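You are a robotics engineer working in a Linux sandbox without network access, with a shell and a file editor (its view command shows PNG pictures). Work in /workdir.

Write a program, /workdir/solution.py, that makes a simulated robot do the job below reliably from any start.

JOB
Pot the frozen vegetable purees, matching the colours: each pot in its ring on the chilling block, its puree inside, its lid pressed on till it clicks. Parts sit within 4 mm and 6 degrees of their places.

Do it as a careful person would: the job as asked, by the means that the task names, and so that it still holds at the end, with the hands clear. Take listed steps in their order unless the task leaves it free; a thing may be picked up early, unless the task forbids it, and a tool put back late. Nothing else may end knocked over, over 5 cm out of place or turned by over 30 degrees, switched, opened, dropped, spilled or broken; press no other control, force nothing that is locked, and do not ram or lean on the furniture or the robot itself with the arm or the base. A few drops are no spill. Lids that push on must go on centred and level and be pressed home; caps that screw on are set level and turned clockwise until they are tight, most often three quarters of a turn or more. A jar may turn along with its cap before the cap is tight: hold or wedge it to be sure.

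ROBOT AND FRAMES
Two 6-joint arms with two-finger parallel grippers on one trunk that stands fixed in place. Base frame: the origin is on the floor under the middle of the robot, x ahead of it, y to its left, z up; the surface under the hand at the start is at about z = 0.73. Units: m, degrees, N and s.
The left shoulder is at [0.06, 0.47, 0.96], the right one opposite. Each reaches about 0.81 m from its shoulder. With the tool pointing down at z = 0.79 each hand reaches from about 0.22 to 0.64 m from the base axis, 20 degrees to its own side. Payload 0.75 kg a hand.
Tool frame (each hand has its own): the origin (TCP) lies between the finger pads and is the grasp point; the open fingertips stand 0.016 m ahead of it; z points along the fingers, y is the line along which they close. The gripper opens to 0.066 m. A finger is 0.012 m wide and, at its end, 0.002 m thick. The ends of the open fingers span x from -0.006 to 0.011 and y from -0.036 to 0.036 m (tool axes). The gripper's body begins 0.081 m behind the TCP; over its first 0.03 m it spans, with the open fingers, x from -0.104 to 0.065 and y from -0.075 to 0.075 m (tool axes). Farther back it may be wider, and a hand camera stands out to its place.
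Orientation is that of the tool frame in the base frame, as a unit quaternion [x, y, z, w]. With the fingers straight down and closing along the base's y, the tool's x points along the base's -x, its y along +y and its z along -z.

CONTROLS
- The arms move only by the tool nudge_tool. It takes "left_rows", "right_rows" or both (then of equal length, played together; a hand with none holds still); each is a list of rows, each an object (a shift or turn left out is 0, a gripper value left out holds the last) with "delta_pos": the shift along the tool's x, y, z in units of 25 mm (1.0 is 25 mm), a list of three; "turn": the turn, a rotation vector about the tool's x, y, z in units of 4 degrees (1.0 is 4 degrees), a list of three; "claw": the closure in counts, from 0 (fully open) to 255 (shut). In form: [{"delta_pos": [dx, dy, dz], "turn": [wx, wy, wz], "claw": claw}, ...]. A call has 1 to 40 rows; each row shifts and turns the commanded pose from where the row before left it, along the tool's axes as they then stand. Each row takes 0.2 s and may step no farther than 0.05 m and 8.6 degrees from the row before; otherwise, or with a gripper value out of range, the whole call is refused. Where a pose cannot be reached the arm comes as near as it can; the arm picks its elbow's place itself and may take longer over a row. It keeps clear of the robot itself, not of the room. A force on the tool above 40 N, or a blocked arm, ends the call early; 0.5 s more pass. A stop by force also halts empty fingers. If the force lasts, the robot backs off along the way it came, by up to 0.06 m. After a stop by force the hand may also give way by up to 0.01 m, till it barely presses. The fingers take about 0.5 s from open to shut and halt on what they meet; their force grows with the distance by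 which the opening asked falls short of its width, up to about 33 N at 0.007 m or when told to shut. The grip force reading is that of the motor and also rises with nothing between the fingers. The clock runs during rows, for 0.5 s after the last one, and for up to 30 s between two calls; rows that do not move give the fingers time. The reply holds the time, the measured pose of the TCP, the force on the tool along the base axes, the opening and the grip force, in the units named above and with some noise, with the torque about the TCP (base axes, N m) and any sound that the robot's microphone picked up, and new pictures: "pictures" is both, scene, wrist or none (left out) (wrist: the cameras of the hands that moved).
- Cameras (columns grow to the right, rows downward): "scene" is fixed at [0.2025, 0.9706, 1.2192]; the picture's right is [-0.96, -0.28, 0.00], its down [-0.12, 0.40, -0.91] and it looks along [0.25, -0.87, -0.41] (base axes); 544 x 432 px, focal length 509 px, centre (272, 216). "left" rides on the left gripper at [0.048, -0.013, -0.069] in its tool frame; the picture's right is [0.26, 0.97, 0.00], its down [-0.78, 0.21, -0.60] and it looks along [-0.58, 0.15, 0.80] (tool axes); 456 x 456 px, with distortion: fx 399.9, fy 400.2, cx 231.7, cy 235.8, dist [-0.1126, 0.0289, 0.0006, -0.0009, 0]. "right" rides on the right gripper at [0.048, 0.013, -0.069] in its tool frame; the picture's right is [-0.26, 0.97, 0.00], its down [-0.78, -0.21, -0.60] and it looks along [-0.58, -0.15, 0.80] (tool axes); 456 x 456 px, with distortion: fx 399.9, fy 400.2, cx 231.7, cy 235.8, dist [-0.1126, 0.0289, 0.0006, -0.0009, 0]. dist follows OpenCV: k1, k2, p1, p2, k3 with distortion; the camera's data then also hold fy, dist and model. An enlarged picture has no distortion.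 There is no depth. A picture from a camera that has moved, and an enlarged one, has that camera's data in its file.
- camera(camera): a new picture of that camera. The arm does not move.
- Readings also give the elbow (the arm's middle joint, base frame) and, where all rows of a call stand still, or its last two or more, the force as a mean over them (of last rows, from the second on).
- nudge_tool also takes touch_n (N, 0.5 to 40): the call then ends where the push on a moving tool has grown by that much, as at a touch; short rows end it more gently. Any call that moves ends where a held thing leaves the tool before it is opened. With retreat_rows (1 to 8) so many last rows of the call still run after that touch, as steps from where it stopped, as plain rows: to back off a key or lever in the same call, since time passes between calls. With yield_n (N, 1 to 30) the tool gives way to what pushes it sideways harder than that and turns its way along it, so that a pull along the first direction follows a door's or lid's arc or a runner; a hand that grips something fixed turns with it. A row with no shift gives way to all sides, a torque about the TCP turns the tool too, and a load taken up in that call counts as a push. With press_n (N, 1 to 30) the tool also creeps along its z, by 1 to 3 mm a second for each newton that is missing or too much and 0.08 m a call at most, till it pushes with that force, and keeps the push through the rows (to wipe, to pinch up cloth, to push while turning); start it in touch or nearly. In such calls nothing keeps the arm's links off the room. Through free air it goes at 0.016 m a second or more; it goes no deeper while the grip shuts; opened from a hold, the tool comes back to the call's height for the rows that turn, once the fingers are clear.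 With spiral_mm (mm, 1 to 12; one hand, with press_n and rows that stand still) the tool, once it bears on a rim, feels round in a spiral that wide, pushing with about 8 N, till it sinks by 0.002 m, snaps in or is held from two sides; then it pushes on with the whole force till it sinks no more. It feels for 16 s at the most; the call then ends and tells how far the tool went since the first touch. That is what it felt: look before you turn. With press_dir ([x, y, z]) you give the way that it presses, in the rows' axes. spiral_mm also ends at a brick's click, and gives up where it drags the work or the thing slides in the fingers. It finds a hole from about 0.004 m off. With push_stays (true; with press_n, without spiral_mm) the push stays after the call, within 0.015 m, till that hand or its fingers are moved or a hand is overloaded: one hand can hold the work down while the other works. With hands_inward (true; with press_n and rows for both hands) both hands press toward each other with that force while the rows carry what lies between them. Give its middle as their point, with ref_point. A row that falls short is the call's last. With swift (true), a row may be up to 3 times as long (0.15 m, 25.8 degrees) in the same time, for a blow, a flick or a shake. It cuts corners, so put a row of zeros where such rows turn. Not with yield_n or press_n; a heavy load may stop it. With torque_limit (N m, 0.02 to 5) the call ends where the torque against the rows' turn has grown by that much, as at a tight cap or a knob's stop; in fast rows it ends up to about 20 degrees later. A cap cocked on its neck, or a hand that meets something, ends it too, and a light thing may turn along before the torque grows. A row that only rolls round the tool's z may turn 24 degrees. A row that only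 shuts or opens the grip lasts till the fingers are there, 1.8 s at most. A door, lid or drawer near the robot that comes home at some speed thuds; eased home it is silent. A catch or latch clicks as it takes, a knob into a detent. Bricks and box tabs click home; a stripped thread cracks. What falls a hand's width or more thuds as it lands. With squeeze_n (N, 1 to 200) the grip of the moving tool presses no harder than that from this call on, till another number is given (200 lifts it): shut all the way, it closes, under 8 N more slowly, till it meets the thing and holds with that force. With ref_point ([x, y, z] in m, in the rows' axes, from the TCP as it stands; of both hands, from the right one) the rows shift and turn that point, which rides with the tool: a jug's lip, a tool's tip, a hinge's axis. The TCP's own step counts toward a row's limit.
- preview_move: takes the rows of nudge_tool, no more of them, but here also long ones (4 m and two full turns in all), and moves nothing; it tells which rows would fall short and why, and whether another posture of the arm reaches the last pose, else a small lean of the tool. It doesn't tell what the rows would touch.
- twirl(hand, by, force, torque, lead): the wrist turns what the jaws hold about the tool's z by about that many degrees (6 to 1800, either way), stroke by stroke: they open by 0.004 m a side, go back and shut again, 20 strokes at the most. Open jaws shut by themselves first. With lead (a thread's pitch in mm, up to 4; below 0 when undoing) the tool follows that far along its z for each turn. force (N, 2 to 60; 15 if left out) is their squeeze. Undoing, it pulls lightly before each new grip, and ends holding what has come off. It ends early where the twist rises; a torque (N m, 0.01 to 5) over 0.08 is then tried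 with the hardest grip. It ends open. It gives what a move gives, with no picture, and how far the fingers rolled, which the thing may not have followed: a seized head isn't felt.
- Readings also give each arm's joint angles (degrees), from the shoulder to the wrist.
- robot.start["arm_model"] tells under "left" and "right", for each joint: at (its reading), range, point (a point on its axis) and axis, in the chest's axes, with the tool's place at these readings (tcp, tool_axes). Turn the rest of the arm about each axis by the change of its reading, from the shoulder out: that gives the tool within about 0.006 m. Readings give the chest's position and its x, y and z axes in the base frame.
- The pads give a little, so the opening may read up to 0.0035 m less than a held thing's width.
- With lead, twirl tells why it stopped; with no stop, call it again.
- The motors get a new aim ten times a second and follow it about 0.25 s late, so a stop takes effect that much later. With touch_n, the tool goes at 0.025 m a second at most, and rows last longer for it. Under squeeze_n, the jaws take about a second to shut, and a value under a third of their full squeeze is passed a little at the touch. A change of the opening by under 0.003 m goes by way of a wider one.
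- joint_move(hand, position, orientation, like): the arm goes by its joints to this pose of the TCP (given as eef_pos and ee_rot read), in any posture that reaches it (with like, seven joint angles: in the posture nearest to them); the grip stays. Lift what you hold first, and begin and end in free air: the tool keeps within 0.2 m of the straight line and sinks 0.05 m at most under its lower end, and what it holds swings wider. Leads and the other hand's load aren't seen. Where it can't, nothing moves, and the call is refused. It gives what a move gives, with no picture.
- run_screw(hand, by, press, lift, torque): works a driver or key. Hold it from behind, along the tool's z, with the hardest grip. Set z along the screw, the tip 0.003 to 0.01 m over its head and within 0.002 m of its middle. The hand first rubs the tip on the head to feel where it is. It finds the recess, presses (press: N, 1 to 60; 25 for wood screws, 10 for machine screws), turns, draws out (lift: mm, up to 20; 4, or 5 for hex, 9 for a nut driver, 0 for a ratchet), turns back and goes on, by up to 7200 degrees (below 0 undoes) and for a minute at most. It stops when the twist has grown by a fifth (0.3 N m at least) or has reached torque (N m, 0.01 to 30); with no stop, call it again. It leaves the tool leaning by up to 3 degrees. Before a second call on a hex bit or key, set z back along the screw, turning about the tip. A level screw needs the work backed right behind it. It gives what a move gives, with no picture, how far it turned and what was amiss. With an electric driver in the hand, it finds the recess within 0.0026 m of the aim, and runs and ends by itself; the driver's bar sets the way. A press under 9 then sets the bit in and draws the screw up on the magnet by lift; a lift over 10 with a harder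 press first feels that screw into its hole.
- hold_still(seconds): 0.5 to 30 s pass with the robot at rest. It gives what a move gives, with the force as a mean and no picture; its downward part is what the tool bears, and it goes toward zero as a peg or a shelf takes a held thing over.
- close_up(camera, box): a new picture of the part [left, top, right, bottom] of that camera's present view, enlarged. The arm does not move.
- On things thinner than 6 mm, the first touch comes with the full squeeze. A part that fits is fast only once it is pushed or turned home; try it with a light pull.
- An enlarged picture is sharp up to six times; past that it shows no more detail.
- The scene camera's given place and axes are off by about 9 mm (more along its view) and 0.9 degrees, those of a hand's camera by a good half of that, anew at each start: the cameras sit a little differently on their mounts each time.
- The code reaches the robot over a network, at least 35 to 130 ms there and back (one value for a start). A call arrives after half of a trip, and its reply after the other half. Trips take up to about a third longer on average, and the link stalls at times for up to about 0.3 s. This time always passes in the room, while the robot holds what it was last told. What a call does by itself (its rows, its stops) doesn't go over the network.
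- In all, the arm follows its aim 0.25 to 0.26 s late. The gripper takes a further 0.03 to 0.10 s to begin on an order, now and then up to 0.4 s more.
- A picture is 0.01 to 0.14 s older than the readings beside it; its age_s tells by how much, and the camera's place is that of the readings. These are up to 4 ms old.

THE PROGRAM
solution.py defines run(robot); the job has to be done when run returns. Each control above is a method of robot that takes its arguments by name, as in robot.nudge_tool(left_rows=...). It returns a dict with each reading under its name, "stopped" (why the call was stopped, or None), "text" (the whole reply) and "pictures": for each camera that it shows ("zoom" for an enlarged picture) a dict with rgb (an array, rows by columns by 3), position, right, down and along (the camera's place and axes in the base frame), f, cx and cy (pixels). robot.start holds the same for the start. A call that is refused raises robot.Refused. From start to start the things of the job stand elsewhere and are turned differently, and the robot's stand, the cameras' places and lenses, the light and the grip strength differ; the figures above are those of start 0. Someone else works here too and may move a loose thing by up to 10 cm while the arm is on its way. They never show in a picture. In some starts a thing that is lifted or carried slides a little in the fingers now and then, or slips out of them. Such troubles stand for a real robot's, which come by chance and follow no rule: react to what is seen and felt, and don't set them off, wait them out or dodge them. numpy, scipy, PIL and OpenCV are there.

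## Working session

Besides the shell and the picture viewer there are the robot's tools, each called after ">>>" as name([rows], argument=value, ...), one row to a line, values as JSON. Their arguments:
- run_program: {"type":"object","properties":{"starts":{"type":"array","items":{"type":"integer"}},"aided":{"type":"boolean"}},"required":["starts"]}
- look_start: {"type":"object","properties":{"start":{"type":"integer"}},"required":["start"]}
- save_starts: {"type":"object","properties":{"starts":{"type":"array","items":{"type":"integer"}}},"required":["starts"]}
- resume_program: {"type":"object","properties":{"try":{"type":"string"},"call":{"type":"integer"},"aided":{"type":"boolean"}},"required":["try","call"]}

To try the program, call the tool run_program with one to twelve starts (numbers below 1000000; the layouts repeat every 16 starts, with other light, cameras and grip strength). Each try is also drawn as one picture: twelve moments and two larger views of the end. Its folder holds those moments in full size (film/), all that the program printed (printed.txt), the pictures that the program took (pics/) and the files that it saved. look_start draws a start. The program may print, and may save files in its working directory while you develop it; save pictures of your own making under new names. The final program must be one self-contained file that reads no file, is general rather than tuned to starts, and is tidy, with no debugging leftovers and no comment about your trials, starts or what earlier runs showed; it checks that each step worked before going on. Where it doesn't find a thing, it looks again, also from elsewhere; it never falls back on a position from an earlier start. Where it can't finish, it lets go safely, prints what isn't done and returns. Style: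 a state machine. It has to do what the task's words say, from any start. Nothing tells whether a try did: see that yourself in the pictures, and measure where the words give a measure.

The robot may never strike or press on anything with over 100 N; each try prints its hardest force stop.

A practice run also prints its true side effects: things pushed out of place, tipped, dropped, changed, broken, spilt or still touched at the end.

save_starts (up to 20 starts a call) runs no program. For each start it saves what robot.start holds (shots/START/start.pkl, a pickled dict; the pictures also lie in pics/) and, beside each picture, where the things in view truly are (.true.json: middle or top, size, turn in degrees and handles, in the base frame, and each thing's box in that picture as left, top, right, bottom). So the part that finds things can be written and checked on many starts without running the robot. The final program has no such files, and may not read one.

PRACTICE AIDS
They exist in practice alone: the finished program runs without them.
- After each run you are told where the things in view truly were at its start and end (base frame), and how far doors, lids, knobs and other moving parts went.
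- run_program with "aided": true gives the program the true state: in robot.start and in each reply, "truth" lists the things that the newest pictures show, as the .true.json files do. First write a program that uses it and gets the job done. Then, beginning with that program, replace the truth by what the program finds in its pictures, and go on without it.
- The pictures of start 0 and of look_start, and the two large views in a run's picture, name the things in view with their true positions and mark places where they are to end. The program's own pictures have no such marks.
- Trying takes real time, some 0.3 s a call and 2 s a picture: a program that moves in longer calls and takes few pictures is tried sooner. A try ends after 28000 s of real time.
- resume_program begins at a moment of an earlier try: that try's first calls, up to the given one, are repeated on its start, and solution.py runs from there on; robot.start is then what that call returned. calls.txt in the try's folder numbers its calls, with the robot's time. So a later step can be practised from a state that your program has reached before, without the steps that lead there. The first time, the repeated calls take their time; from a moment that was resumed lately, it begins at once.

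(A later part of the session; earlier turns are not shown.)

```bash
cd /workdir; cat src/c_scene.py src/e_bench.py
```

```text
# ---------------------------------------------------------------- the parts

@dataclass(eq=False)
class Part:
    shape: Shape
    middle: np.ndarray
    axis: np.ndarray = field(default_factory=UP.copy)
    colour: str = ""

    @property
    def name(self):
        return f"{self.colour} {self.shape.name}"

    @property
    def foot(self):
        return self.middle - self.axis * self.shape.height / 2

    @property
    def top(self):
        return self.middle + self.axis * self.shape.height / 2

    @property
    def tilt(self):
        return angle_between(self.axis, UP)

    @property
    def face(self):
        """The middle of its upper end or, the more it lies on its side, its own middle."""
        return self.middle + self.axis * self.axis[2] * self.shape.height / 2

    def tipped(self, axis):
        """The part with another axis and its face where it is."""
        return replace(self, axis=axis, middle=self.face - axis * axis[2] * self.shape.height / 2)

    def turned(self, axis):
        """The part with another axis and its foot where it is."""
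        return replace(self, axis=axis, middle=self.foot + axis * self.shape.height / 2)

    def settled(self):
        """The part standing level, unless it leans as much as a board's edge would make it."""
        level = UP * np.sign(self.axis[2])
        least = 0.75 * np.arcsin((BOARD_Z - TABLE_Z) / (2 * self.shape.radius))
        return self.tipped(level) if angle_between(self.axis, level) < least else self

    def points(self, local):
        return local @ swing(UP, self.axis).T + self.foot

    def body(self, margin=0.0):
        radius = self.shape.radius + margin
        return self.points(np.vstack([circle(radius, -margin, 24), circle(radius, self.shape.height + margin, 24)]))

    def moved(self, pose):
        """The part as a frame with this pose carries it."""
        return replace(self, middle=pose[0] + pose[1] @ self.middle, axis=pose[1] @ self.axis)

    def relative_to(self, pose):
        return self.moved((-pose[1].T @ pose[0], pose[1].T))


def joined(pieces):
    return tuple(np.vstack(part) for part in zip(*pieces))


def shape_curves(shape, eye):
    """A shape's outline, its marks and the edges of its cavity, as seen from a place in its own frame."""
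    distance, azimuth = np.hypot(eye[0], eye[1]), np.arctan2(eye[1], eye[0])
    corners = np.array([(0.0, 0.0), *shape.profile, (0.0, shape.profile[-1][1])])
    normals = np.diff(corners, axis=0)[:, ::-1] * [1, -1]

    def facing(points, radius):
        """Which of the shape's surfaces face the eye, at the azimuth of each point."""
        out = points[:, :2] @ eye[:2] / radius
        return (out[:, None] - corners[:-1, 0]) * normals[:, 0] + (eye[2] - corners[:-1, 1]) * normals[:, 1] > 0

    def arc(radius, height, keep):
        points, tangents = round_curve(radius, height)
        kept = keep(points)
        return points[kept], tangents[kept]

    pieces = [arc(radius, height, lambda points: np.diff(facing(points, radius))[:, k])
              for k, (radius, height) in enumerate(shape.profile)]
    if distance > shape.radius:
        low, high = (f(height for radius, height in shape.profile if radius == shape.radius) for f in (min, max))
        steepness = distance / np.linalg.norm(eye)
        for sign in (1, -1):
            side = about_z(azimuth + sign * np.arccos(shape.radius / distance))[:, 0] * shape.radius
            pieces.append(polyline([side + UP * low, side + UP * high], 0.002 / steepness))
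    curves = {"outline": joined(pieces)}
    if shape.marks and eye[2] > shape.height + 0.2 * distance:
        curves["mark"] = joined(round_curve(*mark, 0.002 * len(shape.marks)) for mark in shape.marks)
        if shape is PUREE:  # the edge of its top stands out only against its near side
            curves["mark"] = arc(*shape.marks[0], lambda points: points[:, :2] @ eye[:2] > shape.radius ** 2)
    if shape.cavity:
        radius, mouth, floor = shape.cavity
        if (eye[2] - mouth) * np.sign(mouth - floor) > 0.2 * distance:
            share = (mouth - floor) / (eye[2] - floor)
            curves["mark"] = round_curve(radius, mouth)
            curves["floor"] = arc(radius, floor, lambda points: np.linalg.norm(
                (points + share * (eye - points))[:, :2], axis=1) < radius - 0.0015)
    return {name: curve for name, curve in curves.items() if len(curve[0]) > 12}


@dataclass
class Sighting:
    part: Part
    fit: Fit
    costs: np.ndarray = None  # how badly each of COLOURS suits it

    @property
    def quality(self):
        """How convincingly the shape shows in the picture, from 0 to 1."""
        support, seen = self.fit.support, self.fit.seen
        return float(np.mean([support[name] for name in support if seen[name] > 0.3] or [0.0])
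                     * min(1.0, 0.4 + seen["outline"]))


FINE_REACHES = (0.002, 0.0015, 0.001, 0.001, 0.0007)


def fit_part(view, guess, shift_spread, tilt_spread):
    """The part near `guess` that best explains a picture."""
    frame = swing(UP, guess.axis)

    def part_at(values):
        return frame @ rotation([values[3], values[4], 0.0]), guess.middle + values[:3]

    def placement(_, values):
        turn, middle = part_at(values)
        return view.axes.T @ turn, view.axes.T @ (middle - turn[:, 2] * guess.shape.height / 2 - view.eye)

    scale = view.lens.matrix[0, 0] / np.linalg.norm(guess.face - view.eye)
    spread = np.diag(np.array([shift_spread] * 3 + [tilt_spread] * 2) ** 2)
    fit = fit_edges([view], lambda _, turn, shift: shape_curves(guess.shape, -turn.T @ shift), placement,
                    np.zeros(5), spread, [max(2, round(reach * scale)) for reach in FINE_REACHES])
    turn, middle = part_at(fit.values)
    return Sighting(replace(guess, middle=middle, axis=turn[:, 2]), fit)


def tint(colours):
    """Hue in degrees and saturation of the more vivid of these pixels; glare and shade count little."""
    chroma = colours.max(1) - colours.min(1)
    vividness = chroma / (colours.max(1) + 25)
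    mean = colours[vividness >= np.quantile(vividness, 0.6)].mean(0)
    hue, saturation, _ = cv2.cvtColor(mean.astype(np.float32)[None, None], cv2.COLOR_RGB2HSV)[0, 0]
    return float(hue), float(saturation)


def colour_costs(colours):
    """How badly each of COLOURS suits these pixels."""
    hue, saturation = tint(colours)
    costs = []
    for colour in COLOURS:
        if colour == "white":
            warmth = np.cos((hue - 40) * DEG) > 0.7
            costs.append((max(saturation - 0.2 * warmth, 0) / 0.12) ** 2)
        else:
            miss = (hue - HUES[colour] + 180) % 360 - 180
            width, least = (30, 0.3) if colour in ("green", "purple") else (9, 0.55)
            costs.append((miss / width) ** 2 + (max(least - saturation, 0) / 0.15) ** 2)
    return np.minimum(costs, 25)


def skin(view, part):
    """Colours of the pixels that show the part."""
    shape = part.shape
    radii = shape.radius * np.array([0.8, 0.94] if shape is POT else [0.3, 0.6, 0.8, 0.9])
    return view.colours(part.points(np.vstack([circle(radius, shape.height * (1 + part.axis[2]) / 2, 36) for radius in radii])))


class Plan:
    """A picture redrawn as a level plane seen from above, for finding circles and parts."""
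    PIXEL = 0.001

    def __init__(self, view, height, middle=None, reach=None):
        if middle is None:
            drop = view.eye[2] - height
            middle, reach = view.eye + view.axes[:, 2] * drop / max(-view.axes[2, 2], 0.5), min(0.04 + 0.75 * drop, 0.3)
        self.eye, self.height, self.corner = view.eye, height, middle[:2] - reach
        count = int(2 * reach / self.PIXEL)
        pixels = view.pixels(self.places(np.moveaxis(np.indices((count, count)), 0, -1)))
        self.shown = cv2.erode(view.shows(pixels).astype(np.float32), np.ones((5, 5)))
        image = cv2.GaussianBlur(sample(view.channels, pixels), (0, 0), 0.8)
        along_x, along_y = (cv2.Sobel(image, cv2.CV_32F, *order, scale=0.125) for order in ((0, 1), (1, 0)))
        weight = self.shown / ((along_x ** 2 + along_y ** 2).sum(2) + (1.5 * view.grain) ** 2)
        self.field = ((along_x + 1j * along_y) ** 2).sum(2) * weight  # each edge's normal, at twice its angle

    def places(self, cells):
        flat = self.corner + cells * self.PIXEL
        return np.concatenate([flat, np.full(flat.shape[:-1] + (1,), self.height)], axis=-1)

    def cells(self, points):
        rays = points - self.eye
        return (self.eye[:2] + rays[..., :2] * (self.height - self.eye[2]) / rays[..., 2:] - self.corner) / self.PIXEL

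    def circles(self, radius, width=0.001):
        """For each cell, how well edges follow a circle around it, from -1 to 1."""
        half = int((radius + 3 * width) / self.PIXEL)
        x, y = (np.indices((2 * half + 1,) * 2) - half) * self.PIXEL
        ring = np.exp(-0.5 * ((np.hypot(x, y) - radius) / width) ** 2).astype(np.float32)
        ring /= ring.sum()
        double = 2 * np.arctan2(y, x)
        match = sum(cv2.filter2D(part, -1, ring * wave(double).astype(np.float32), borderType=cv2.BORDER_CONSTANT)
                    for part, wave in ((self.field.real, np.cos), (self.field.imag, np.sin)))
        return match / np.maximum(cv2.filter2D(self.shown, -1, ring, borderType=cv2.BORDER_CONSTANT), 0.7)

    def peaks(self, score, least, apart):
        """The places where a score is highest, each with that score, best first."""
        crest = cv2.dilate(score, np.ones((2 * int(apart / self.PIXEL) + 1,) * 2))
        cells = np.argwhere((score >= crest) & (score > least))
        return sorted(zip(self.places(cells), score[tuple(cells.T)]), key=lambda peak: -peak[1])

    def slide(self, part, within):
        """The part slid to where its curves follow edges best, and how many points' worth of them do."""
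        frame = swing(UP, part.axis)
        points, tangents = (piece @ frame.T for piece in joined(shape_curves(part.shape, (self.eye - part.foot) @ frame).values()))
        cells = self.cells(part.foot + points)
        along = unit(self.cells(part.foot + points + 1e-5 * tangents) - cells + 1e-12) @ [1, -1j]
        span = int(within / self.PIXEL)
        shifts = np.argwhere(np.hypot(*np.indices((2 * span + 1,) * 2) - span) <= span) - span
        rows, columns = np.clip(cells.round().astype(int) + shifts[:, None], 0, len(self.field) - 1).transpose(2, 0, 1)
        score = -(self.field[rows, columns] @ along ** 2).real - 0.2 * len(points)
        return score.max(), replace(part, middle=part.middle + np.r_[shifts[score.argmax()] * self.PIXEL, 0])


def tippings(part):
    """The part leaning in every direction, in steps that move its far end by about 5 mm."""
    fan = [circle(np.sin(tilt), np.cos(tilt), int(2 * np.pi * tilt * part.shape.height / 0.005) + 2)
           for tilt in (11 * DEG, 18 * DEG)]
    return [part.tipped(axis) for axis in np.vstack(fan) @ swing(UP, part.axis).T]


def best_fit(view, starts, tilt_spread):
    return max((fit_part(view, part, 0.006, tilt_spread) for part in starts), key=lambda sighting: sighting.fit.evidence)


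def find_part(view, guess, within, margin=None, least=0.5):
    """The best sighting of a part whose face is within some distance of the guess's, if there is a fair one.

    The part keeps the guess's axis, unless a margin is given and another axis wins by that much evidence.
    """
    plan = Plan(view, guess.face[2], guess.face, within + 2.6 * guess.shape.radius)
    best = best_fit(view, [plan.slide(guess, within)[1]], 0.5 * DEG)
    if margin is not None:
        slid = sorted((plan.slide(part, within) for part in tippings(guess)), key=lambda item: -item[0])
        tipped = best_fit(view, [best.part, slid[0][1], slid[1][1]], 6 * DEG)
        if tipped.fit.evidence > best.fit.evidence + margin:
            best = tipped
    return best if best.quality > least else None


def spot_parts(view, ground_z, possible):
    """Everything in a picture that looks like a part standing or leaning at a `possible` place."""
    plan = Plan(view, ground_z + 0.03)
    scales = {shape: (view.eye[2] - plan.height) / (view.eye[2] - ground_z - shape.height) for shape in SHAPES}
    faces = [peak for shape in SHAPES for peak in plan.peaks(plan.circles(shape.radius * scales[shape], 0.0012), 0.65, 0.015)]
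    sightings = []
    for place, _ in sorted(faces, key=lambda peak: -peak[1]):
        guesses = [Part(shape, view.eye + (place - view.eye) / scales[shape] - UP * shape.height / 2, up * UP)
                   for shape, up in ((POT, 1), (PUREE, 1), (LID, 1), (LID, -1))]
        if not possible(guesses[0].middle) or any(flat_distance(s.part.middle, guesses[1].middle) < 0.03 for s in sightings):
            continue
        found = [find_part(view, guess, 0.011, margin=3, least=0.55) for guess in guesses]
        found = [s for s in found if s and s.fit.evidence > 30 and abs(s.part.body()[:, 2].min() - ground_z) < 0.014]
        for sighting in found:
            colours = skin(view, sighting.part)
            if len(colours) > 30:
                sightings.append(replace(sighting, costs=colour_costs(colours)))
    return sightings


def one_each(sightings):
    """Merges the sightings of each thing into the one that shows best, with the colour that all speak for."""
    groups = []
    for sighting in sorted(sightings, key=lambda s: -s.fit.evidence):
        group = next((g for g in groups if flat_distance(g[0].part.middle, sighting.part.middle) < 0.035), None)
        if group:
            group.append(sighting)
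        else:
            groups.append([sighting])
    return [replace(group[0], costs=np.mean([s.costs for s in group if s.part.shape is group[0].part.shape], axis=0))
            for group in groups]


# ---------------------------------------------------------------- the block

def on_block(block, points):
    return points @ about_z(block[2]).T + [block[0], block[1], BLOCK_Z]


def spot_block(view):
    """A rough (x, y, yaw) of the block in this picture, and how well its six rings show."""
    plan = Plan(view, BLOCK_Z)
    rings = cv2.dilate(plan.circles(RING_OUTER, 0.0015) + plan.circles(RING_INNER, 0.0015), np.ones((5, 5)))[::2, ::2]
    padded, count = np.pad(rings, 50), len(rings)
    best = (-np.inf, None)
    for yaw in np.arange(0, 180, 1.5) * DEG:
        cells = 50 + np.round(RING_CENTRES @ about_z(yaw).T / (2 * plan.PIXEL)).astype(int)
        total = sum(padded[i:i + count, j:j + count] for i, j, _ in cells) / 12
        if total.max() > best[0]:
            best = total.max(), np.r_[plan.places(2 * np.array(np.unravel_index(total.argmax(), total.shape)))[:2], yaw]
    return best[1], best[0]


def fit_block(view, expected, spread, reaches, start=None):
    """Fits the error of the hand's reading and the block's place, as Calibration orders them."""
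    rings = [(points + centre, tangents) for centre in RING_CENTRES
             for points, tangents in (round_curve(RING_OUTER, 0.0, 0.0055), round_curve(RING_INNER, 0.0, 0.0055))]
    curves = {"rings": joined(rings)}

    def placement(_, values):
        position, tool = view.reading[0] + values[:3], rotation(values[3:6]) @ view.reading[1]
        eye, axes = position + tool @ view.mount[0], tool @ view.mount[1]
        return axes.T @ about_z(values[8]), axes.T @ (on_block(values[6:], np.zeros(3)) - eye)

    return fit_edges([view], lambda *_: curves, placement, expected, spread, reaches, start)


# ---------------------------------------------------------------- what is known of the table

def name_of(shape, colour):
    return f"{colour} {shape.name}"


class Bench:
    """The block with its coloured rings, the parts seated on it, and the loose parts."""

    def __init__(self, calibration):
        self.calibration = calibration
        self.rings = {}      # colour: centre in the block's axes
        self.seated = {}     # name: part in the block's axes
        self.loose = {}      # name: part
        self.last_seen = {}  # name: place

    @property
    def block_pose(self):
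        x, y, yaw = self.calibration.block
        return np.array([x, y, 0.0]), about_z(yaw)

    def block_distance(self, points):
        position, axes = self.block_pose
        return box_distance((points - position) @ axes, 0.0, BLOCK_HALF)

    def parts(self):
        return [*self.loose.values(), *(part.moved(self.block_pose) for part in self.seated.values())]

    def goal(self, shape, colour, foot_z):
        """A part over its ring or, if that holds its pot already, over the pot."""
        pot = self.seated.get(name_of(POT, colour))
        x, y, _ = pot.middle if pot else self.rings[colour]
        z = foot_z + (np.clip(pot.foot[2] - POT.seat_z, -0.002, 0.002) if pot else 0.0)
        return Part(shape, np.array([x, y, z + shape.height / 2]), colour=colour).moved(self.block_pose)

    def shift_pot(self, colour, shift):
        """Moves a pot as it is known, and its puree with it."""
        for name in {name_of(POT, colour), name_of(PUREE, colour)} & set(self.seated):
            self.seated[name].middle = self.seated[name].middle + shift * [1, 1, 0]

    def centre_pot(self, colour):
        """Moves a pot, as it is known, to where both it and its puree are nearest to the middle of their ring."""
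        pot, puree = (self.seated[name_of(shape, colour)] for shape in (POT, PUREE))
        self.shift_pot(colour, self.rings[colour] - 0.6 * pot.middle - 0.4 * puree.middle)

    def note(self, part):
        self.loose[part.name] = part.settled()
        self.last_seen[part.name] = part.middle

    def seat(self, part):
        self.loose.pop(part.name, None)
        self.seated[part.name] = part.relative_to(self.block_pose)
        self.last_seen[part.name] = part.middle

    def track_block(self, view, start=None, least=0.6):
        """Refines the calibration by the rings in a picture. False if they are not where they should be."""
        bare = view.without(part.body(0.002) for part in self.parts())
        expected, spread = self.calibration.expect(view.side, view.reading)
        if start is None:
            fit = fit_block(bare, expected, spread, (8, 5, 3, 2, 2))
        else:
            fit = fit_block(bare, expected, spread, (12, 10, 8, 5, 3, 2, 2), np.r_[expected[:6], start])
        if fit.seen["rings"] < 0.06:
            return start is None
        surprise = (fit.values - expected) @ np.linalg.solve(spread, fit.values - expected)
        note("  block", fit.seen["rings"], fit.support["rings"], surprise, (fit.values - expected)[6:] * 1000)
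        if fit.support["rings"] < least or surprise > 150:
            return False
        self.calibration.absorb(view.side, view.reading, fit.values, fit.spread)
        view.set_pose(self.calibration.true_pose(view.side, view.reading))
        return True

    def find_block(self, view, anew, least=0.6):
        """Looks for the block anywhere in a picture. False if it does not show well."""
        guess, score = spot_block(view)
        if score < least:
            return False
        yaw = self.calibration.block[2]
        guess[2] = yaw + (guess[2] - yaw + np.pi / 2) % np.pi - np.pi / 2
        known = self.calibration.state.copy(), self.calibration.spread.copy()
        if anew:
            self.calibration.release_block(guess)
        found = self.track_block(view, guess, 0.75 if anew else 0.6)
        if not found:
            self.calibration.state, self.calibration.spread = known
        return found

    def read_rings(self, views):
        band = circle((RING_OUTER + RING_INNER) / 2)
        costs = []
        for centre in RING_CENTRES:
            samples = [view.colours(on_block(self.calibration.block, centre + band)) for view in views]
            costs.append(np.mean([colour_costs(colours) for colours in samples if len(colours) > 20], axis=0))
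        self.rings = {COLOURS[colour]: RING_CENTRES[ring] for ring, colour in zip(*linear_sum_assignment(costs))}

    def on_table(self, place):
        return self.block_distance(place) > 0 and card_distance(np.r_[place[:2], TABLE_Z]) > -0.01

    def update(self, views):
        """Notes the loose parts that these pictures show, and returns their names."""
        things = one_each([s for view in views for s in spot_parts(view, (TABLE_Z + BOARD_Z) / 2, self.on_table)])
        seen = []
        for shape in SHAPES:
            mine = [s for s in things if s.part.shape is shape]
            colours = [colour for colour in COLOURS if name_of(shape, colour) not in self.seated]
            costs = np.array([[self.doubt(s, colour) for colour in colours] for s in mine]).reshape(len(mine), len(colours))
            for row, column in zip(*linear_sum_assignment(np.minimum(costs, 12))):
                if costs[row, column] < 12:
                    part = replace(mine[row].part, colour=colours[column])
                    self.note(part)
                    seen.append(part.name)
        return seen

    def refind(self, view, guess, within):
        """Notes a loose part afresh if it shows near the guess, in its colour."""
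        sighting = find_part(view, guess, within, margin=3, least=0.62)
        if sighting is None:
            return False
        colours = skin(view, sighting.part)
        if len(colours) < 30 or colour_costs(colours)[COLOURS.index(guess.colour)] > 6:
            return False
        self.note(sighting.part)
        return True

    def doubt(self, sighting, colour):
        """How much speaks against a sighting being the part of this colour."""
        known = self.loose.get(name_of(sighting.part.shape, colour))
        elsewhere = known is not None and flat_distance(known.middle, sighting.part.middle) > 0.025
        return sighting.costs[COLOURS.index(colour)] + (8 + 8 * elsewhere) * max(0.9 - sighting.quality, 0) + 6 * elsewhere

    def measure_pot(self, view, colour):
        """Notes afresh where an open pot stands in its ring, with any puree. False if it does not show there."""
        known = self.goal(POT, colour, POT.seat_z)
        sighting = find_part(view, replace(known, shape=FILLED_POT), 0.005, least=0.45)
        if sighting is not None:
            note("  pot", (sighting.part.middle - known.middle) * 1000, sighting.quality)
            self.shift_pot(colour, (sighting.part.middle - known.middle) @ self.block_pose[1])
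        return sighting is not None

    def confirm(self, view, shape, colour):
        """The part as a slanting view shows it in its seat, or None if it does not sit there."""
        seat = self.goal(shape, colour, shape.seat_z)
        if shape is PUREE:
            if not self.measure_pot(view, colour):
                return None
            seat = self.goal(shape, colour, shape.seat_z)
            plan = Plan(view, seat.top[2], seat.top, 0.035)
            peaks = plan.peaks(plan.circles(shape.marks[0][0]), 0.5, 0.002)
            note("puree", [(np.round((place - seat.top)[:2] * 1000, 1).tolist(), round(float(score), 2)) for place, score in peaks[:2]])
            tops = [place for place, _ in peaks if flat_distance(place, seat.top) < 0.005]
            return replace(seat, middle=seat.middle + tops[0] - seat.top) if tops else None
        sighting = find_part(view, seat, 0.008, margin=8)
        if sighting is None:
            return None
        part = sighting.part
        note("confirm", part.name, (part.middle - seat.middle) * 1000, part.tilt / DEG, sighting.quality)
        seated = flat_distance(part.middle, seat.middle) < 0.0045 and abs(part.middle[2] - seat.middle[2]) < 0.005
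        return part if seated and part.tilt < 6 * DEG else None
```

```bash
cd /workdir; cat src/d_hand.py src/f_plan.py
```

```text
# ---------------------------------------------------------------- one arm

class Trouble(Exception):
    """A step did not work out; the job looks at the scene again before it goes on."""


def reading_of(reply, side):
    return np.array(reply[f"{side}_eef_pos"], float), Rotation.from_quat(reply[f"{side}_ee_rot"]).as_matrix()


def camera_pose(picture):
    axes = np.column_stack([picture["right"], picture["down"], picture["along"]])
    return np.array(picture["position"], float), Rotation.from_matrix(axes).as_matrix()


def claw_for(opening):
    return int(np.clip(round(255 * (1 - opening / FULL_OPENING)), 0, 255))


class Hand:
    """One arm with its gripper and camera. Poses going in and out are true poses.

    Friction lets each joint rest anywhere in a band around its command. The hand keeps track of the
    command and of both ends of each band, and leads every joint by the end it is moving toward.
    """
    ROW_SHIFT, ROW_TURN = 0.045, 8.0 * DEG
    LEARNING = np.array([0.2, 0.6, 0.4, 0.0, 0.0, 0.0])
    SHOULDER_STOP = 69.8 * DEG
    DRAW_IN = np.array([0.0, -1.0, 2.1, 0.0, -1.1, 0.0])  # eases the shoulder off its stop, keeping the hand's height
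    TAKE_UP = np.array([0.6, 0.35, 0.0, 0.15, 0.15, 0.0]) * DEG  # the most friction that one inch takes up
    COMPLIANCE = np.array([0.3, 0.3, 0.33, 0.5, 0.35, 0.5])  # degrees a joint gives for each N m
    STUCK_BELOW = np.array([0.025, 0.025, 0.04, 0.2, 0.1, 0.3]) * DEG

    def __init__(self, robot, side, calibration):
        self.robot, self.side, self.calibration = robot, side, calibration
        self.outward = 1.0 if side == "left" else -1.0
        self.reply = robot.start
        picture = robot.start["pictures"][side]
        self.lens = Lens(picture)
        (position, tool), (eye, axes) = self.reading, camera_pose(picture)
        self.mount = self.given_mount = tool.T @ (eye - position), tool.T @ axes
        self.command = self.reading
        self.adrift = False  # the command is known only roughly, as after a stop
        self.band_shift = np.zeros((2, 6))
        self.clicks = 0      # heard during its moves

    @property
    def reading(self):
        return reading_of(self.reply, self.side)

    @property
    def pose(self):
        return self.calibration.true_pose(self.side, self.reading)

    @property
    def joints(self):
        return inverse(self.side, self.reading)

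    @property
    def opening(self):
        return float(self.reply[f"{self.side}_opening"])

    def joints_for(self, pose, rounds=3):
        return inverse(self.side, self.calibration.reading_for(self.side, pose, rounds))

    def miss(self, pose, point=FINGER_CORNER):
        """How far a point that rides with the tool is from where this pose would put it."""
        position, tool = self.pose
        return position + tool @ point - pose[0] - pose[1] @ point

    def band(self, q):
        """Joint angle minus command, for joints that are rising (first row) and falling (second row)."""
        reach = flat_distance(forward(self.side, q)[0], SHOULDERS[self.side])
        return np.array([[-0.28, 0.9 * reach, 0.0, -0.25, -0.1, -0.4],
                         [0.28, 3.3 * reach, 1.1, 0.25, 0.3, 0.4]]) * DEG + self.band_shift

    def picture(self):
        """A new picture, with the hand's reading and opening."""
        return self.robot.camera(camera=self.side)["pictures"][self.side]["rgb"], self.reading, self.opening

    def view(self, picture):
        rgb, reading, opening = picture
        return View(rgb, self.lens, self.mount, self.side, reading, self.calibration.true_pose(self.side, reading), opening)

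    def look(self):
        return self.view(self.picture())

    def nudge(self, rows, **options):
        self.reply = self.robot.nudge_tool(**{f"{self.side}_rows": rows}, **options)
        self.clicks += "snap" in str(self.reply.get("heard"))
        if self.reply["stopped"]:
            self.command, self.adrift = self.reading, True
            raise Trouble(self.reply["stopped"])

    def send(self, rows):
        for first in range(0, len(rows), 40):
            self.nudge(rows[first:first + 40])

    def rows_through(self, commands):
        rows = []
        for q in commands:
            position, tool = forward(self.side, q)
            shift, turn = position - self.command[0], rotation_vector(self.command[1].T @ tool)
            count = int(max(np.linalg.norm(shift) / self.ROW_SHIFT, np.linalg.norm(turn) / self.ROW_TURN)) + 1
            for k in range(count):
                axes = self.command[1] @ rotation(turn * k / count)
                rows.append({"delta_pos": (axes.T @ shift / count / 0.025).tolist(),
                             "turn": (turn / count / (4 * DEG)).tolist()})
            self.command = position, tool
        return rows

    def follow(self, path, opening=None, learn=True):
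        """Takes the joints through a list of angles, leading each by its friction."""
        reached, command = self.joints, inverse(self.side, self.command)
        heading, run = np.zeros(6), np.zeros(6)
        commands = []
        for q in path:
            q = q + max(q[1] - self.SHOULDER_STOP, 0) * self.DRAW_IN
            moves = np.abs(q - reached) > self.STUCK_BELOW
            now = np.where(moves, np.sign(q - reached), heading)
            run = np.where(now == heading, run, 0) + moves * np.abs(q - reached)
            heading, reached = now, np.where(moves, q, reached)
            rising, falling = self.band(q)
            command = np.where(moves, q - np.where(heading > 0, rising, falling), command)
            commands.append(command)
        rows = self.rows_through(commands) + [{}]
        if opening is not None:
            rows[0]["claw"] = claw_for(opening)
        self.send(rows)
        if learn:
            q = self.joints
            lag, band = q - command, self.band(q)
            for end, direction in enumerate((1, -1)):
                slid = (heading == direction) & (run > 0.5 * DEG)
                self.band_shift[end] += self.LEARNING * slid * np.clip(lag - band[end], -DEG, DEG)

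    def swing_path(self, goal, bow):
        """Joint angles that swing the hand about the shoulder, drawn in by `bow` on the way and never dipping."""
        def spread_out(q):
            _, points, (tcp, _) = chain(self.side, q)
            wrist = points[3] - SHOULDERS[self.side]
            return np.array([q[0], np.hypot(wrist[0], wrist[1]), wrist[2], q[3], q[1] + q[2] + q[4], q[5], tcp[2]])

        def gather(t):
            waist, out, up, roll, pitch, turn, tcp_z = a + (b - a) * t
            out = max(out - 2 * bow * np.sqrt(max(t * (1 - t), 0)), min(out, 0.2))
            for _ in range(2):
                shoulder, elbow = arm_angles(out, up)
                q = np.array([waist, shoulder, elbow, roll, max(pitch - shoulder - elbow, least_pitch), turn])
                up += tcp_z - forward(self.side, q)[0][2]
            return q

        a, b, least_pitch = spread_out(self.joints), spread_out(goal), min(self.joints[4], goal[4])
        count = int(np.max(np.abs(b - a) / [3.5 * DEG, 0.03, 0.03, 6 * DEG, 5 * DEG, 6 * DEG, 0.03]) + bow / 0.02) + 3
        return [gather(t) for t in eased(count)]

    def travel(self, pose, opening=None):
        """A long move through free air that keeps the hand and its load off the instruction card and the wall."""
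        def room(q):
            pose = forward(self.side, q)
            hull = hull_at(pose)
            return min(card_distance(hull).min(), card_distance(pose[0]) - 0.035, wall_distance(hull).min() + 0.015)

        if self.adrift:
            self.jump(raised(self.pose, 0.01))
        goal = self.joints_for(pose)
        enough = min(0.03, room(self.joints), room(goal)) - 0.003
        paths = [self.swing_path(goal, bow) for bow in (0.0, 0.03, 0.06, 0.09, 0.12)]
        self.follow(max(paths, key=lambda path: min(enough, *map(room, path))), opening)
        if np.linalg.norm(self.miss(pose)) > 0.02:
            raise Trouble("the arm fell short")

    def glide(self, pose, step=0.015, opening=None, learn=True):
        """A straight move, by about `step` a row."""
        start, end = self.reading, self.calibration.reading_for(self.side, pose)
        shift, turn = end[0] - start[0], rotation_vector(end[1] @ start[1].T)
        count = int(max(np.linalg.norm(shift) / step, np.linalg.norm(turn) / (4 * DEG))) + 2
        path = [inverse(self.side, (start[0] + t * shift, rotation(t * turn) @ start[1])) for t in eased(count)]
        self.follow(path, opening, learn)

    def inch(self, miss):
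        """Takes back a small miss with the joints that unsettle the arm least; it can sink, but not rise."""
        q, command = self.joints, inverse(self.side, self.command)
        sinks = miss[2] > 0.002
        share = np.array([1.0, sinks, 0.0, 0.5, 1.5, 0.0])
        turn = -0.8 * share * (np.linalg.pinv(jacobian(self.side, q)[:2 + sinks] * share, 0.03) @ miss[:2 + sinks])
        way, size = np.sign(turn) * (np.abs(turn) > self.STUCK_BELOW / 2), np.abs(turn)
        wanted = way * (q + turn - np.where(way > 0, *self.band(q)) - command)
        self.send(self.rows_through([command + way * np.clip(wanted, 0.6 * size, size + self.TAKE_UP)]) + [{}])

    def line_up(self, pose, tolerance, point=FINGER_CORNER, leeway=0.0035):
        """Brings a point that rides with the tool over its place, and within `leeway` of its height."""
        for step in range(20):
            miss = self.miss(pose, point)
            if np.linalg.norm(miss[:2]) < tolerance * (1 + max(step - 7, 0) / 12) and abs(miss[2]) < leeway:
                note("  steps", step)
                return
            if miss[2] < -leeway or miss[2] > 0.012 or np.linalg.norm(miss[:2]) > 0.006 or step % 8 == 7:
                self.glide(raised(pose, leeway), 0.012)
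            else:
                self.inch(miss)
        raise Trouble("the hand would not line up")

    def lower(self, pose, point=FINGER_CORNER, tries=4, step=0.014):
        """Goes gently down to a pose that something may keep it from; returns how far above it the hand stays."""
        if self.miss(pose, point)[2] > 0.016:
            self.glide(raised(pose, 0.002), 0.008, learn=False)
        for _ in range(tries):
            miss = self.miss(pose, point)
            if miss[2] < 0.0025 and np.linalg.norm(miss[:2]) < 0.0035:
                break
            self.inch(np.r_[miss[:2], min(miss[2], step)])
        return self.miss(pose, point)[2]

    def push(self, force):
        """Presses down for three seconds. The soft arm would slide outward, so the press is aimed the way it gives."""
        levers = jacobian(self.side, self.joints)[:3]
        way = unit(levers @ (self.COMPLIANCE * levers[2]))
        self.nudge([{}] * 15, press_n=force, press_dir=(-way @ self.pose[1]).tolist())
        self.command, self.adrift = self.reading, True

    def ease_off(self):
        """Stops leaning on whatever the hand touches."""
        q = self.joints
        self.send(self.rows_through([q - self.band(q).mean(axis=0)]) + [{}])

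    def jump(self, pose):
        """A move by the robot's own joint motion, after which the command is known exactly."""
        reading = self.calibration.reading_for(self.side, pose)
        q = inverse(self.side, reading) / DEG
        like = [-self.outward * q[0], q[1], 0.0, q[2], -self.outward * q[3], q[4], -self.outward * q[5]]
        self.reply = self.robot.joint_move(hand=self.side, position=reading[0].tolist(), like=[float(a) for a in like],
                                           orientation=Rotation.from_matrix(reading[1]).as_quat().tolist())
        self.command, self.adrift = reading, False
        self.band_shift[:] = 0

    def set_fingers(self, opening):
        self.send([{"claw": claw_for(opening)}, {}])

    def grips(self, shape):
        return abs(self.opening - (2 * shape.radius - 0.0015)) < 0.005


def eased(count):
    """Shares of a move done after each of `count` rows, with a gentle start and end."""
    t = np.arange(1, count + 1) / count
    return t - 0.7 * np.sin(2 * np.pi * t) / (2 * np.pi)


# ---------------------------------------------------------------- choosing poses

LEANS = np.r_[10:38:4, 38:52:2] * DEG
TURNS = np.outer((1, -1), np.r_[4:20:4, 22:180:10]).ravel() * DEG  # of a hand's heading from its arm's


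def headings(hand, place):
    return bearing(hand.side, place) + TURNS


def hold_at(part, lean, height):
    """A part in the axes of a tool that leans so and has the corner of its fingertips at a height on the part."""
    tool = leaning(0.0, lean)
    return replace(part, middle=FINGER_CORNER + tool.T @ [0.0015, 0, part.shape.height / 2 - height], axis=tool.T @ UP)


def hand_pose(hold, part, heading):
    """The pose of a hand with this heading at which what it holds coincides with `part`."""
    level = leaning(heading, 0.0)
    tool = swing(UP, part.axis) @ swing(level @ hold.axis, UP) @ level
    return part.middle - tool @ hold.middle, tool


def strain(q):
    """How awkward a posture is: near 0 if it is comfortable, infinite if the arm cannot take it."""
    waist, shoulder, elbow, roll, pitch, turn = np.abs(q[0]) / DEG, *(q[1:3] / DEG), *(np.abs(q[3:]) / DEG)
    if not (waist < 110 and -60 < shoulder < 70.8 and 26 < elbow < 165 and roll < 160 and 9 < pitch < 115 and turn < 168):
        return np.inf
    excess = np.array([(shoulder - 63) / 4, (55 - elbow) / 15, (elbow - 140) / 20, (28 - pitch) / 10,
                       (roll - 80) / 50, (turn - 155) / 12])
    return float(np.sum(np.maximum(excess, 0) ** 2))


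@dataclass
class Move:
    """One hand's carrying of a part to its seat or, for want of reach, to a spot on the table."""
    cost: float
    hand: Hand = None
    hold: Part = None
    heading: float = 0.0
    goal: Part = None
    to_seat: bool = True


class Planner:
    """Rates the hands' poses by posture and by the room around them, apart from the named parts.

    Poses like the shunned ones, at which something has gone wrong, cost extra.
    """

    def __init__(self, bench, ignoring=(), shunned=()):
        self.bench, self.shunned = bench, shunned
        self.others = [part for part in bench.parts() if part.name not in ignoring]
        self.columns = np.array([[*part.middle[:2], part.shape.radius + 0.004 + np.sin(part.tilt) * part.shape.height / 2,
                                  max(part.body()[:, 2].max(), ground_under(part.middle) + part.shape.height)]
                                 for part in self.others]).reshape(-1, 4)
        self.tables = {}

    def crowding(self, pose):
        points, room = hull_at(pose), HAND_HULL[:, 3]
        x, y, z = points.T
        at_x, at_y, radius, top = self.columns.T[:, :, None]
        gaps = np.vstack([z - TABLE_Z, card_distance(points), wall_distance(points), np.maximum(x - PLATFORM_X, z - PLATFORM_Z),
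                          np.maximum(self.bench.block_distance(points) - 0.002, z - BLOCK_Z),
                          np.maximum(np.hypot(x - at_x, y - at_y) - radius, z - top)])
        boards = np.array([np.maximum(box_distance(points, *board) - 0.004, z - BOARD_Z) for board in BOARDS])
        slack, board_slack = (((g - room) / (0.001 + 0.5 * room)).min(axis=1) for g in (gaps, boards))
        return np.inf if slack.min() < -1 else 3 * (np.exp(-slack).sum() + np.exp(-np.maximum(board_slack, -0.7)).sum())

    def height_error(self, part):
        """How much higher a loose part must truly stand than it was measured, to rest on the table or a board."""
        if self.bench.block_distance(part.middle) < part.shape.radius:
            return 0.0
        lowest = part.body()[:, 2].min()
        return (BOARD_Z if part.tilt < 1e-3 and lowest > (TABLE_Z + BOARD_Z) / 2 else TABLE_Z) - lowest

    def rate(self, hand, pose, height_error=0.0):
        """The cost of a pose, and its joint angles."""
        q = inverse(hand.side, pose)
        if q[2] < ELBOW_BEND + 1e-3:
            return np.inf, q
        cost = self.crowding(raised(pose, height_error))
        if cost < np.inf:
            q = hand.joints_for(pose, rounds=1)
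            cost += sum(2.0 for position, tool in self.shunned
                        if np.linalg.norm(position - pose[0]) < 0.08 and np.trace(tool.T @ pose[1]) > 2.85)
        return cost + strain(q), q

    def easiest(self, hand, poses, near):
        """Of some poses, each with a cost of its own, the best for an arm that comes from joint angles `near`."""
        rated = [(self.rate(hand, pose), own, k) for k, (pose, own) in enumerate(poses)]
        return min((cost + own + 0.5 * np.abs(q - near).sum(), k) for (cost, q), own, k in rated)

    def easiest_pose(self, hand, poses, near):
        cost, k = self.easiest(hand, poses, near)
        return cost, poses[k][0]

    def best_heading(self, hand, hold, part):
        options = headings(hand, part.middle)
        cost, k = self.easiest(hand, [(hand_pose(hold, part, heading), 0.0) for heading in options], hand.joints)
        return cost, options[k]

    def viewpoint(self, hand, target, eye_z, near=None, laden=False):
        """Cost and pose of a look at a place, past what the hand holds, slanting enough to show how a part leans."""
        poses = []
        for lean, heading in product((42, 34, 26), headings(hand, target)):
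            tool = leaning(heading, lean * DEG)
            ray = tool @ hand.mount[1] @ ([0.33 * hand.outward, -0.38, 1.0] if laden else [0.0, -0.2, 1.0])
            poses.append(((target + ray * (eye_z - target[2]) / ray[2] - tool @ hand.mount[0], tool), (42 - lean) / 6))
        return self.easiest_pose(hand, poses, hand.joints if near is None else near)

    def pressing(self, hand, lid):
        """Cost and pose of the fingertips on the middle of a lid."""
        poses = [(hand_pose(hold_at(lid, lean, LID.height), lid, heading), ((lean - 26 * DEG) / (14 * DEG)) ** 2)
                 for lean, heading in product(LEANS[::2], headings(hand, lid.middle))]
        return self.easiest_pose(hand, poses, hand.joints)

    def table(self, hand, part):
        """Cost and last joint angle of holding a part where it is, by lean and heading."""
        if (hand, part) not in self.tables:
            dip = LID_DIP if part.shape is LID and self.bench.block_distance(part.middle) < 0 else 0.0
            holds, error = [hold_at(part, lean + dip, part.shape.grip_height) for lean in LEANS], self.height_error(part)
            rated = [[self.rate(hand, hand_pose(hold, part, heading), error) for heading in headings(hand, part.middle)]
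                     for hold in holds]
            self.tables[hand, part] = np.array([[(cost, q[5]) for cost, q in row] for row in rated]).transpose(2, 0, 1)
        return self.tables[hand, part]

    def leg(self, hand, part, goal):
        """The best way for one hand to carry a part to a goal."""
        (pick, pick_turn), (place, place_turn) = self.table(hand, part), self.table(hand, goal)
        pick = pick + 0.3 * (pick_turn * hand.outward > 0) + 0.5 * ((LEANS[:, None] - 26 * DEG) / (14 * DEG)) ** 2
        total = pick[:, :, None] + place[:, None, :] + 0.08 * (pick_turn[:, :, None] - place_turn[:, None, :]) ** 2
        lean, heading, _ = np.unravel_index(total.argmin(), total.shape)
        return Move(total.min(), hand, hold_at(part, LEANS[lean], part.shape.grip_height), headings(hand, part.middle)[heading], goal)

    def free_spots(self, part):
        """The part as it would stand at the roomiest flat places between the arms."""
        spots = []
        for x, y in product(np.arange(0.27, 0.66, 0.015), np.arange(-0.30, 0.301, 0.015)):
            place = np.array([x, y, TABLE_Z])
            to_boards = min(box_distance(place, *board) for board in BOARDS)
            to_parts = min((flat_distance(place, other.middle) - other.shape.radius for other in self.others), default=1.0)
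            room = min(abs(to_boards) - 0.004, self.bench.block_distance(place), card_distance(place), to_parts - 0.005)
            if room > part.shape.radius + 0.016:
                place[2] = ground_under(place) + part.shape.height / 2
                spots.append((min(room, 0.075) - 0.1 * abs(y) - 0.03 * x, replace(part, middle=place, axis=UP)))
        chosen = []
        for _, spot in sorted(spots, key=lambda item: -item[0]):
            if len(chosen) < 10 and all(flat_distance(spot.middle, other.middle) > 0.055 for other in chosen):
                chosen.append(spot)
        return chosen

    def sketch(self, hands, part, seat):
        """A first idea of which hand takes a part, and how."""
        direct = min((self.leg(hand, part, seat) for hand in hands), key=lambda move: move.cost)
        return direct if direct.cost < 6 else min((self.leg(hand, part, part) for hand in hands), key=lambda move: move.cost)

    def plan(self, hand, hands, part, seat):
        """The first move, by one hand, of the best way to seat a part; its cost is infinite if there is none."""
        best = self.leg(hand, part, seat)
        to_beat = best.cost
        for spot in self.free_spots(part) if to_beat > 6 else ():
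            first = self.leg(hand, part, spot)
            if 4 + first.cost < to_beat:
                total = 4 + first.cost + min(self.leg(second, spot, seat).cost for second in hands)
                if total < to_beat:
                    best, to_beat = replace(first, to_seat=False), total
        return best

    def spot_for(self, hand, hold, hands, seat):
        """Where a hand can best set down what it holds, for a new grasp; None if it reaches no free spot."""
        best, to_beat = None, np.inf
        for spot in self.free_spots(hold):
            cost = self.best_heading(hand, hold, spot)[0]
            if cost < to_beat:
                cost += min(100, *(self.leg(second, spot, seat).cost for second in hands))
                if cost < to_beat:
                    best, to_beat = spot, cost
        return best
```

```bash
cd /workdir; cat dev/r_belief.py; cat dev/rec.py; cat dev/snap.py; cat dev/replay.py; cat dev/pics.py; cat dev/r_track.py
```

```text
"""believed minus true, at each 'lined' note"""
from replay import *
import rec
def go(run):
    log=load_log(f'/workdir/runs/{run}/log.pkl');m=load(f'/workdir/runs/{run}/solution.py');m.print=lambda *a,**k:None
    r=Replay(log);out=[];J=[]
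    def hook(*a):
        if a[0]!='lined': return
        job=J[0];T=r.truth()
        if not job.move.to_seat: return
        t,p,b=T.get(tname(job.name)),T.get(tname(job.colour+' pot')),T.get('chilling block');R=m.about_z(job.move.heading)
        if not(t and p and b): return
        held=job.held.moved(job.hand.pose);pot=job.bench.goal(m.POT,job.colour,m.POT.seat_z)
        dh,dp,db=[(x-y['centre'])@R*1000 for x,y in((held.middle,t),(pot.middle,p),(np.r_[job.calibration.block[:2],.74],b))]
        if job.shape is not m.POT: print(run,r.i,'%-13s'%job.name,job.hand.side[0],'held',dh,'pot',dp,'block',db[:2],'rel',dh-dp,'tilt %.0f %.0f'%(held.tilt/m.DEG,t['tilt']));out.append((job.shape.name,dh-dp,dp-db))
    m.note=hook
    J.append(m.Job(r) if log[0][2]['time']<1 else m.restore(r))
    try: J[0].run()
    except End as e: pass
    return out
if __name__=='__main__':
    np.set_printoptions(formatter={'float':lambda x:'%5.1f'%x})
    O=[o for run in sys.argv[1:] for o in go(run)]
    for k in('puree','lid'):
        A=np.array([o[1] for o in O if o[0]==k]);B=np.array([o[2] for o in O if o[0]==k])
        if len(A): print(k,len(A),'rel',A.mean(0),A.std(0),'pot-block',B.mean(0)[:2],B.std(0)[:2])
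"""development only: records every call of a try"""
import pickle, traceback, time, glob, os
class Rec:
    def __init__(s,robot):
        s._r=robot;s.start=robot.start;s.Refused=robot.Refused;s.n=-1;s.file=open('log.pkl','wb');s.add('start',{},robot.start)
    def add(s,*e): s.n+=1;pickle.dump(e,s.file);s.file.flush()
    def __getattr__(s,name):
        f=getattr(s._r,name)
        def g(**k):
            try: r=f(**k)
            except s.Refused as e: s.add(name,k,str(e));raise
            s.add(name,k,r);return r
        return g
def plain(job):
    P=lambda p:(p.shape.name,p.middle,p.axis,p.colour);b=job.bench
    return dict(cal=(job.calibration.state,job.calibration.spread),rings=b.rings,last_seen=dict(b.last_seen),
        seated={k:P(p) for k,p in b.seated.items()},loose={k:P(p) for k,p in b.loose.items()},hand=job.hand and job.hand.side,
        hands={h.side:(h.mount,h.command,h.band_shift.copy(),{k:v for k,v in h.reply.items() if k not in('pictures','truth')}) for h in job.hands})
def restore(robot):
    """the Job as it was at the moment from which this try is resumed"""
    for f in sorted(glob.glob('/workdir/snaps/*.pkl'),reverse=True):
        run=os.path.basename(f)[:-4]
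        for n,(t,pos,d) in pickle.load(open(f,'rb')).items():
            if abs(t-robot.start['time'])<2.5 and np.allclose(pos,np.r_[robot.start['left_eef_pos'],robot.start['right_eef_pos']],atol=0.0015): break
        else: continue
        break
    else: raise SystemExit('no snapshot at %r'%({k:robot.start.get(k) for k in ('time','left_eef_pos','right_eef_pos')},))
    note('resumed',run,n);now=robot.start;robot.start=d['start'];job=Job(robot);robot.start=now
    S={s.name:s for s in SHAPES};P=lambda p:Part(S[p[0]],*p[1:]);b=job.bench
    job.calibration.state,job.calibration.spread=d['cal'];b.rings,b.last_seen=d['rings'],d['last_seen']
    b.seated={k:P(p) for k,p in d['seated'].items()};b.loose={k:P(p) for k,p in d['loose'].items()}
    for h in job.hands:
        h.mount,h.command,h.band_shift,h.reply=d['hands'][h.side]
        if h.side==d['hand']: job.hand=h
    job.survey=lambda:State.CHOOSE
    return job
def keep(job,store,n,start):
    reply=max((h.reply for h in job.hands),key=lambda r:r['time'])
    store[n]=(reply['time'],np.r_[reply['left_eef_pos'],reply['right_eef_pos']],dict(plain(job),start=start))
def recorded(fn):
    def run(robot):
        import builtins
        r=Rec(robot);REC[:]=[r];t=time.time();pr=builtins.print
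        builtins.print=lambda *a,**k:note("!!!",*a)
        store={};choose=Job.choose;name=os.path.basename(os.getcwd());start=[robot.start]
        def kept(job):
            keep(job,store,r.n,start[0]);pickle.dump(store,open('/workdir/snaps/%s.pkl'%name,'wb'));return choose(job)
        if robot.start['time']<1: Job.choose=kept
        try: fn(r) if robot.start['time']<1 else restore(r).run()
        except Exception: note('!!! crash',traceback.format_exc());raise
        finally:
            builtins.print=pr
            print(([l for l in open('notes.txt') if '!!!' in l] or [''])[-1].strip(),'| real %.0f s, cpu %.0f s, calls %d'%(time.time()-t,time.process_time(),r.n))
    return run
def note(*a):
    f=lambda x:(np.array2string(x,precision=3 if np.abs(x).max(initial=0)<1 else 1,suppress_small=True,max_line_width=200).replace('\n','') if isinstance(x,np.ndarray) else '%.2f'%x if isinstance(x,float) else str(x))
    open('notes.txt','a').write('[%d] '%REC[0].n+' '.join(map(f,a))+'\n')
REC=[]
from replay import *
import rec;rec.np=np
run=sys.argv[1];stop=int(sys.argv[2])
log=load_log(f'/workdir/runs/{run}/log.pkl');m=load(f'/workdir/runs/{run}/solution.py');m.print=m.note=lambda *a,**k:None
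r=Replay(log,stop);job=m.Job(r);store={};choose=m.Job.choose
def kept(job):
    rec.keep(job,store,r.i,log[0][2]);s=choose(job);print(r.i,job.name,end='; ');return s
m.Job.choose=kept
try: job.run()
except End as e: print(e)
pickle.dump(store,open(f'/workdir/snaps/{run}.pkl','wb'))
"""replays a try's replies into the Job of the current (or a given) source"""
import pickle,sys,importlib.util,builtins,numpy as np
sys.path.insert(0,'/workdir/dev');sys.path.insert(0,'/workdir')
np.set_printoptions(precision=2,suppress=True,linewidth=200)
from logs import load_log
class End(BaseException): pass
class Replay:
    class Refused(Exception): pass
    def __init__(s,log,stop=None): s.log=log;s.start=log[0][2];s.i=0;s.stop=stop
    def __getattr__(s,name):
        def g(**k):
            if s.i+1>=len(s.log) or s.i==s.stop: raise End('end at %d'%s.i)
            m,kk,r=s.log[s.i+1]
            if m!=name: raise End('call %d is %s, not %s'%(s.i+1,m,name))
            s.i+=1
            if isinstance(r,str): raise s.Refused(r)
            return r
        return g
    def truth(s,back=0): return {t['name']:t for t in s.log[s.i-back][2].get('truth',[])}
def load(path):
    spec=importlib.util.spec_from_file_location('sol',path);m=importlib.util.module_from_spec(spec);sys.modules['sol']=m;spec.loader.exec_module(m);return m
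def replay(run,hook=None,src=None,stop=None):
    log=load_log(f'/workdir/runs/{run}/log.pkl');m=load(src or f'/workdir/runs/{run}/solution.py')
    r=Replay(log,stop);job=m.Job(r);m.note=(lambda *a:hook(m,job,r,*a)) if hook else (lambda *a:None)
    try: job.run()
    except End as e: print(e)
    return m,job,r
VEG={'red':'tomato','green':'pea','orange':'carrot','purple':'beetroot','white':'potato','yellow':'pumpkin'}
def tname(name):
    c,k=name.split();return {'pot':f'{c} freezer pot','lid':f'{c} pot lid','puree':f'frozen {VEG[c]} puree'}[k]
"""pics.py RUN i j k ... -> v/a.png"""
from replay import *
from m import mosaic
import cv2
ims=[];log=None
for a in sys.argv[1:]:
    if '_' in a: log=load_log(f'/workdir/runs/{a}/log.pkl');run=a;continue
    i=int(a)
    while log[i][0]!='camera': i-=1
    im=np.ascontiguousarray(list(log[i][2]['pictures'].values())[0]['rgb']).copy()
    for c,w in(((0,0,0),3),((255,255,255),1)): cv2.putText(im,'%s %d'%(run,i),(4,16),0,.5,c,w)
    ims.append(im)
mosaic(ims,'/workdir/v/a.png',4,1)
"""r_track.py RUN colour from to : true lid/pot during some calls"""
from replay import *
from scipy.spatial.transform import Rotation as Rt
run,c,a,b=sys.argv[1],sys.argv[2],int(sys.argv[3]),int(sys.argv[4])
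log=load_log(f'/workdir/runs/{run}/log.pkl');np.set_printoptions(precision=1,formatter={'float':lambda x:'%6.1f'%x})
for i in range(a,b+1):
    n,k,r=log[i];T={t['name']:t for t in r.get('truth',[])};s='left' if 'left_rows' in k else 'right'
    f=lambda t:'%s t%2d'%(np.array(t['centre'])*1000,t['tilt']) if t else '-'
    print(i,n[:6],*[f(T.get(tname(c+' '+x))) for x in (sys.argv[5:] or ('lid','pot'))],*((np.array(r[s+'_eef_pos'])*1000,r[s+'_opening'],np.array(r[s+'_force'],float)) if s+'_eef_pos' in r else ()))
```

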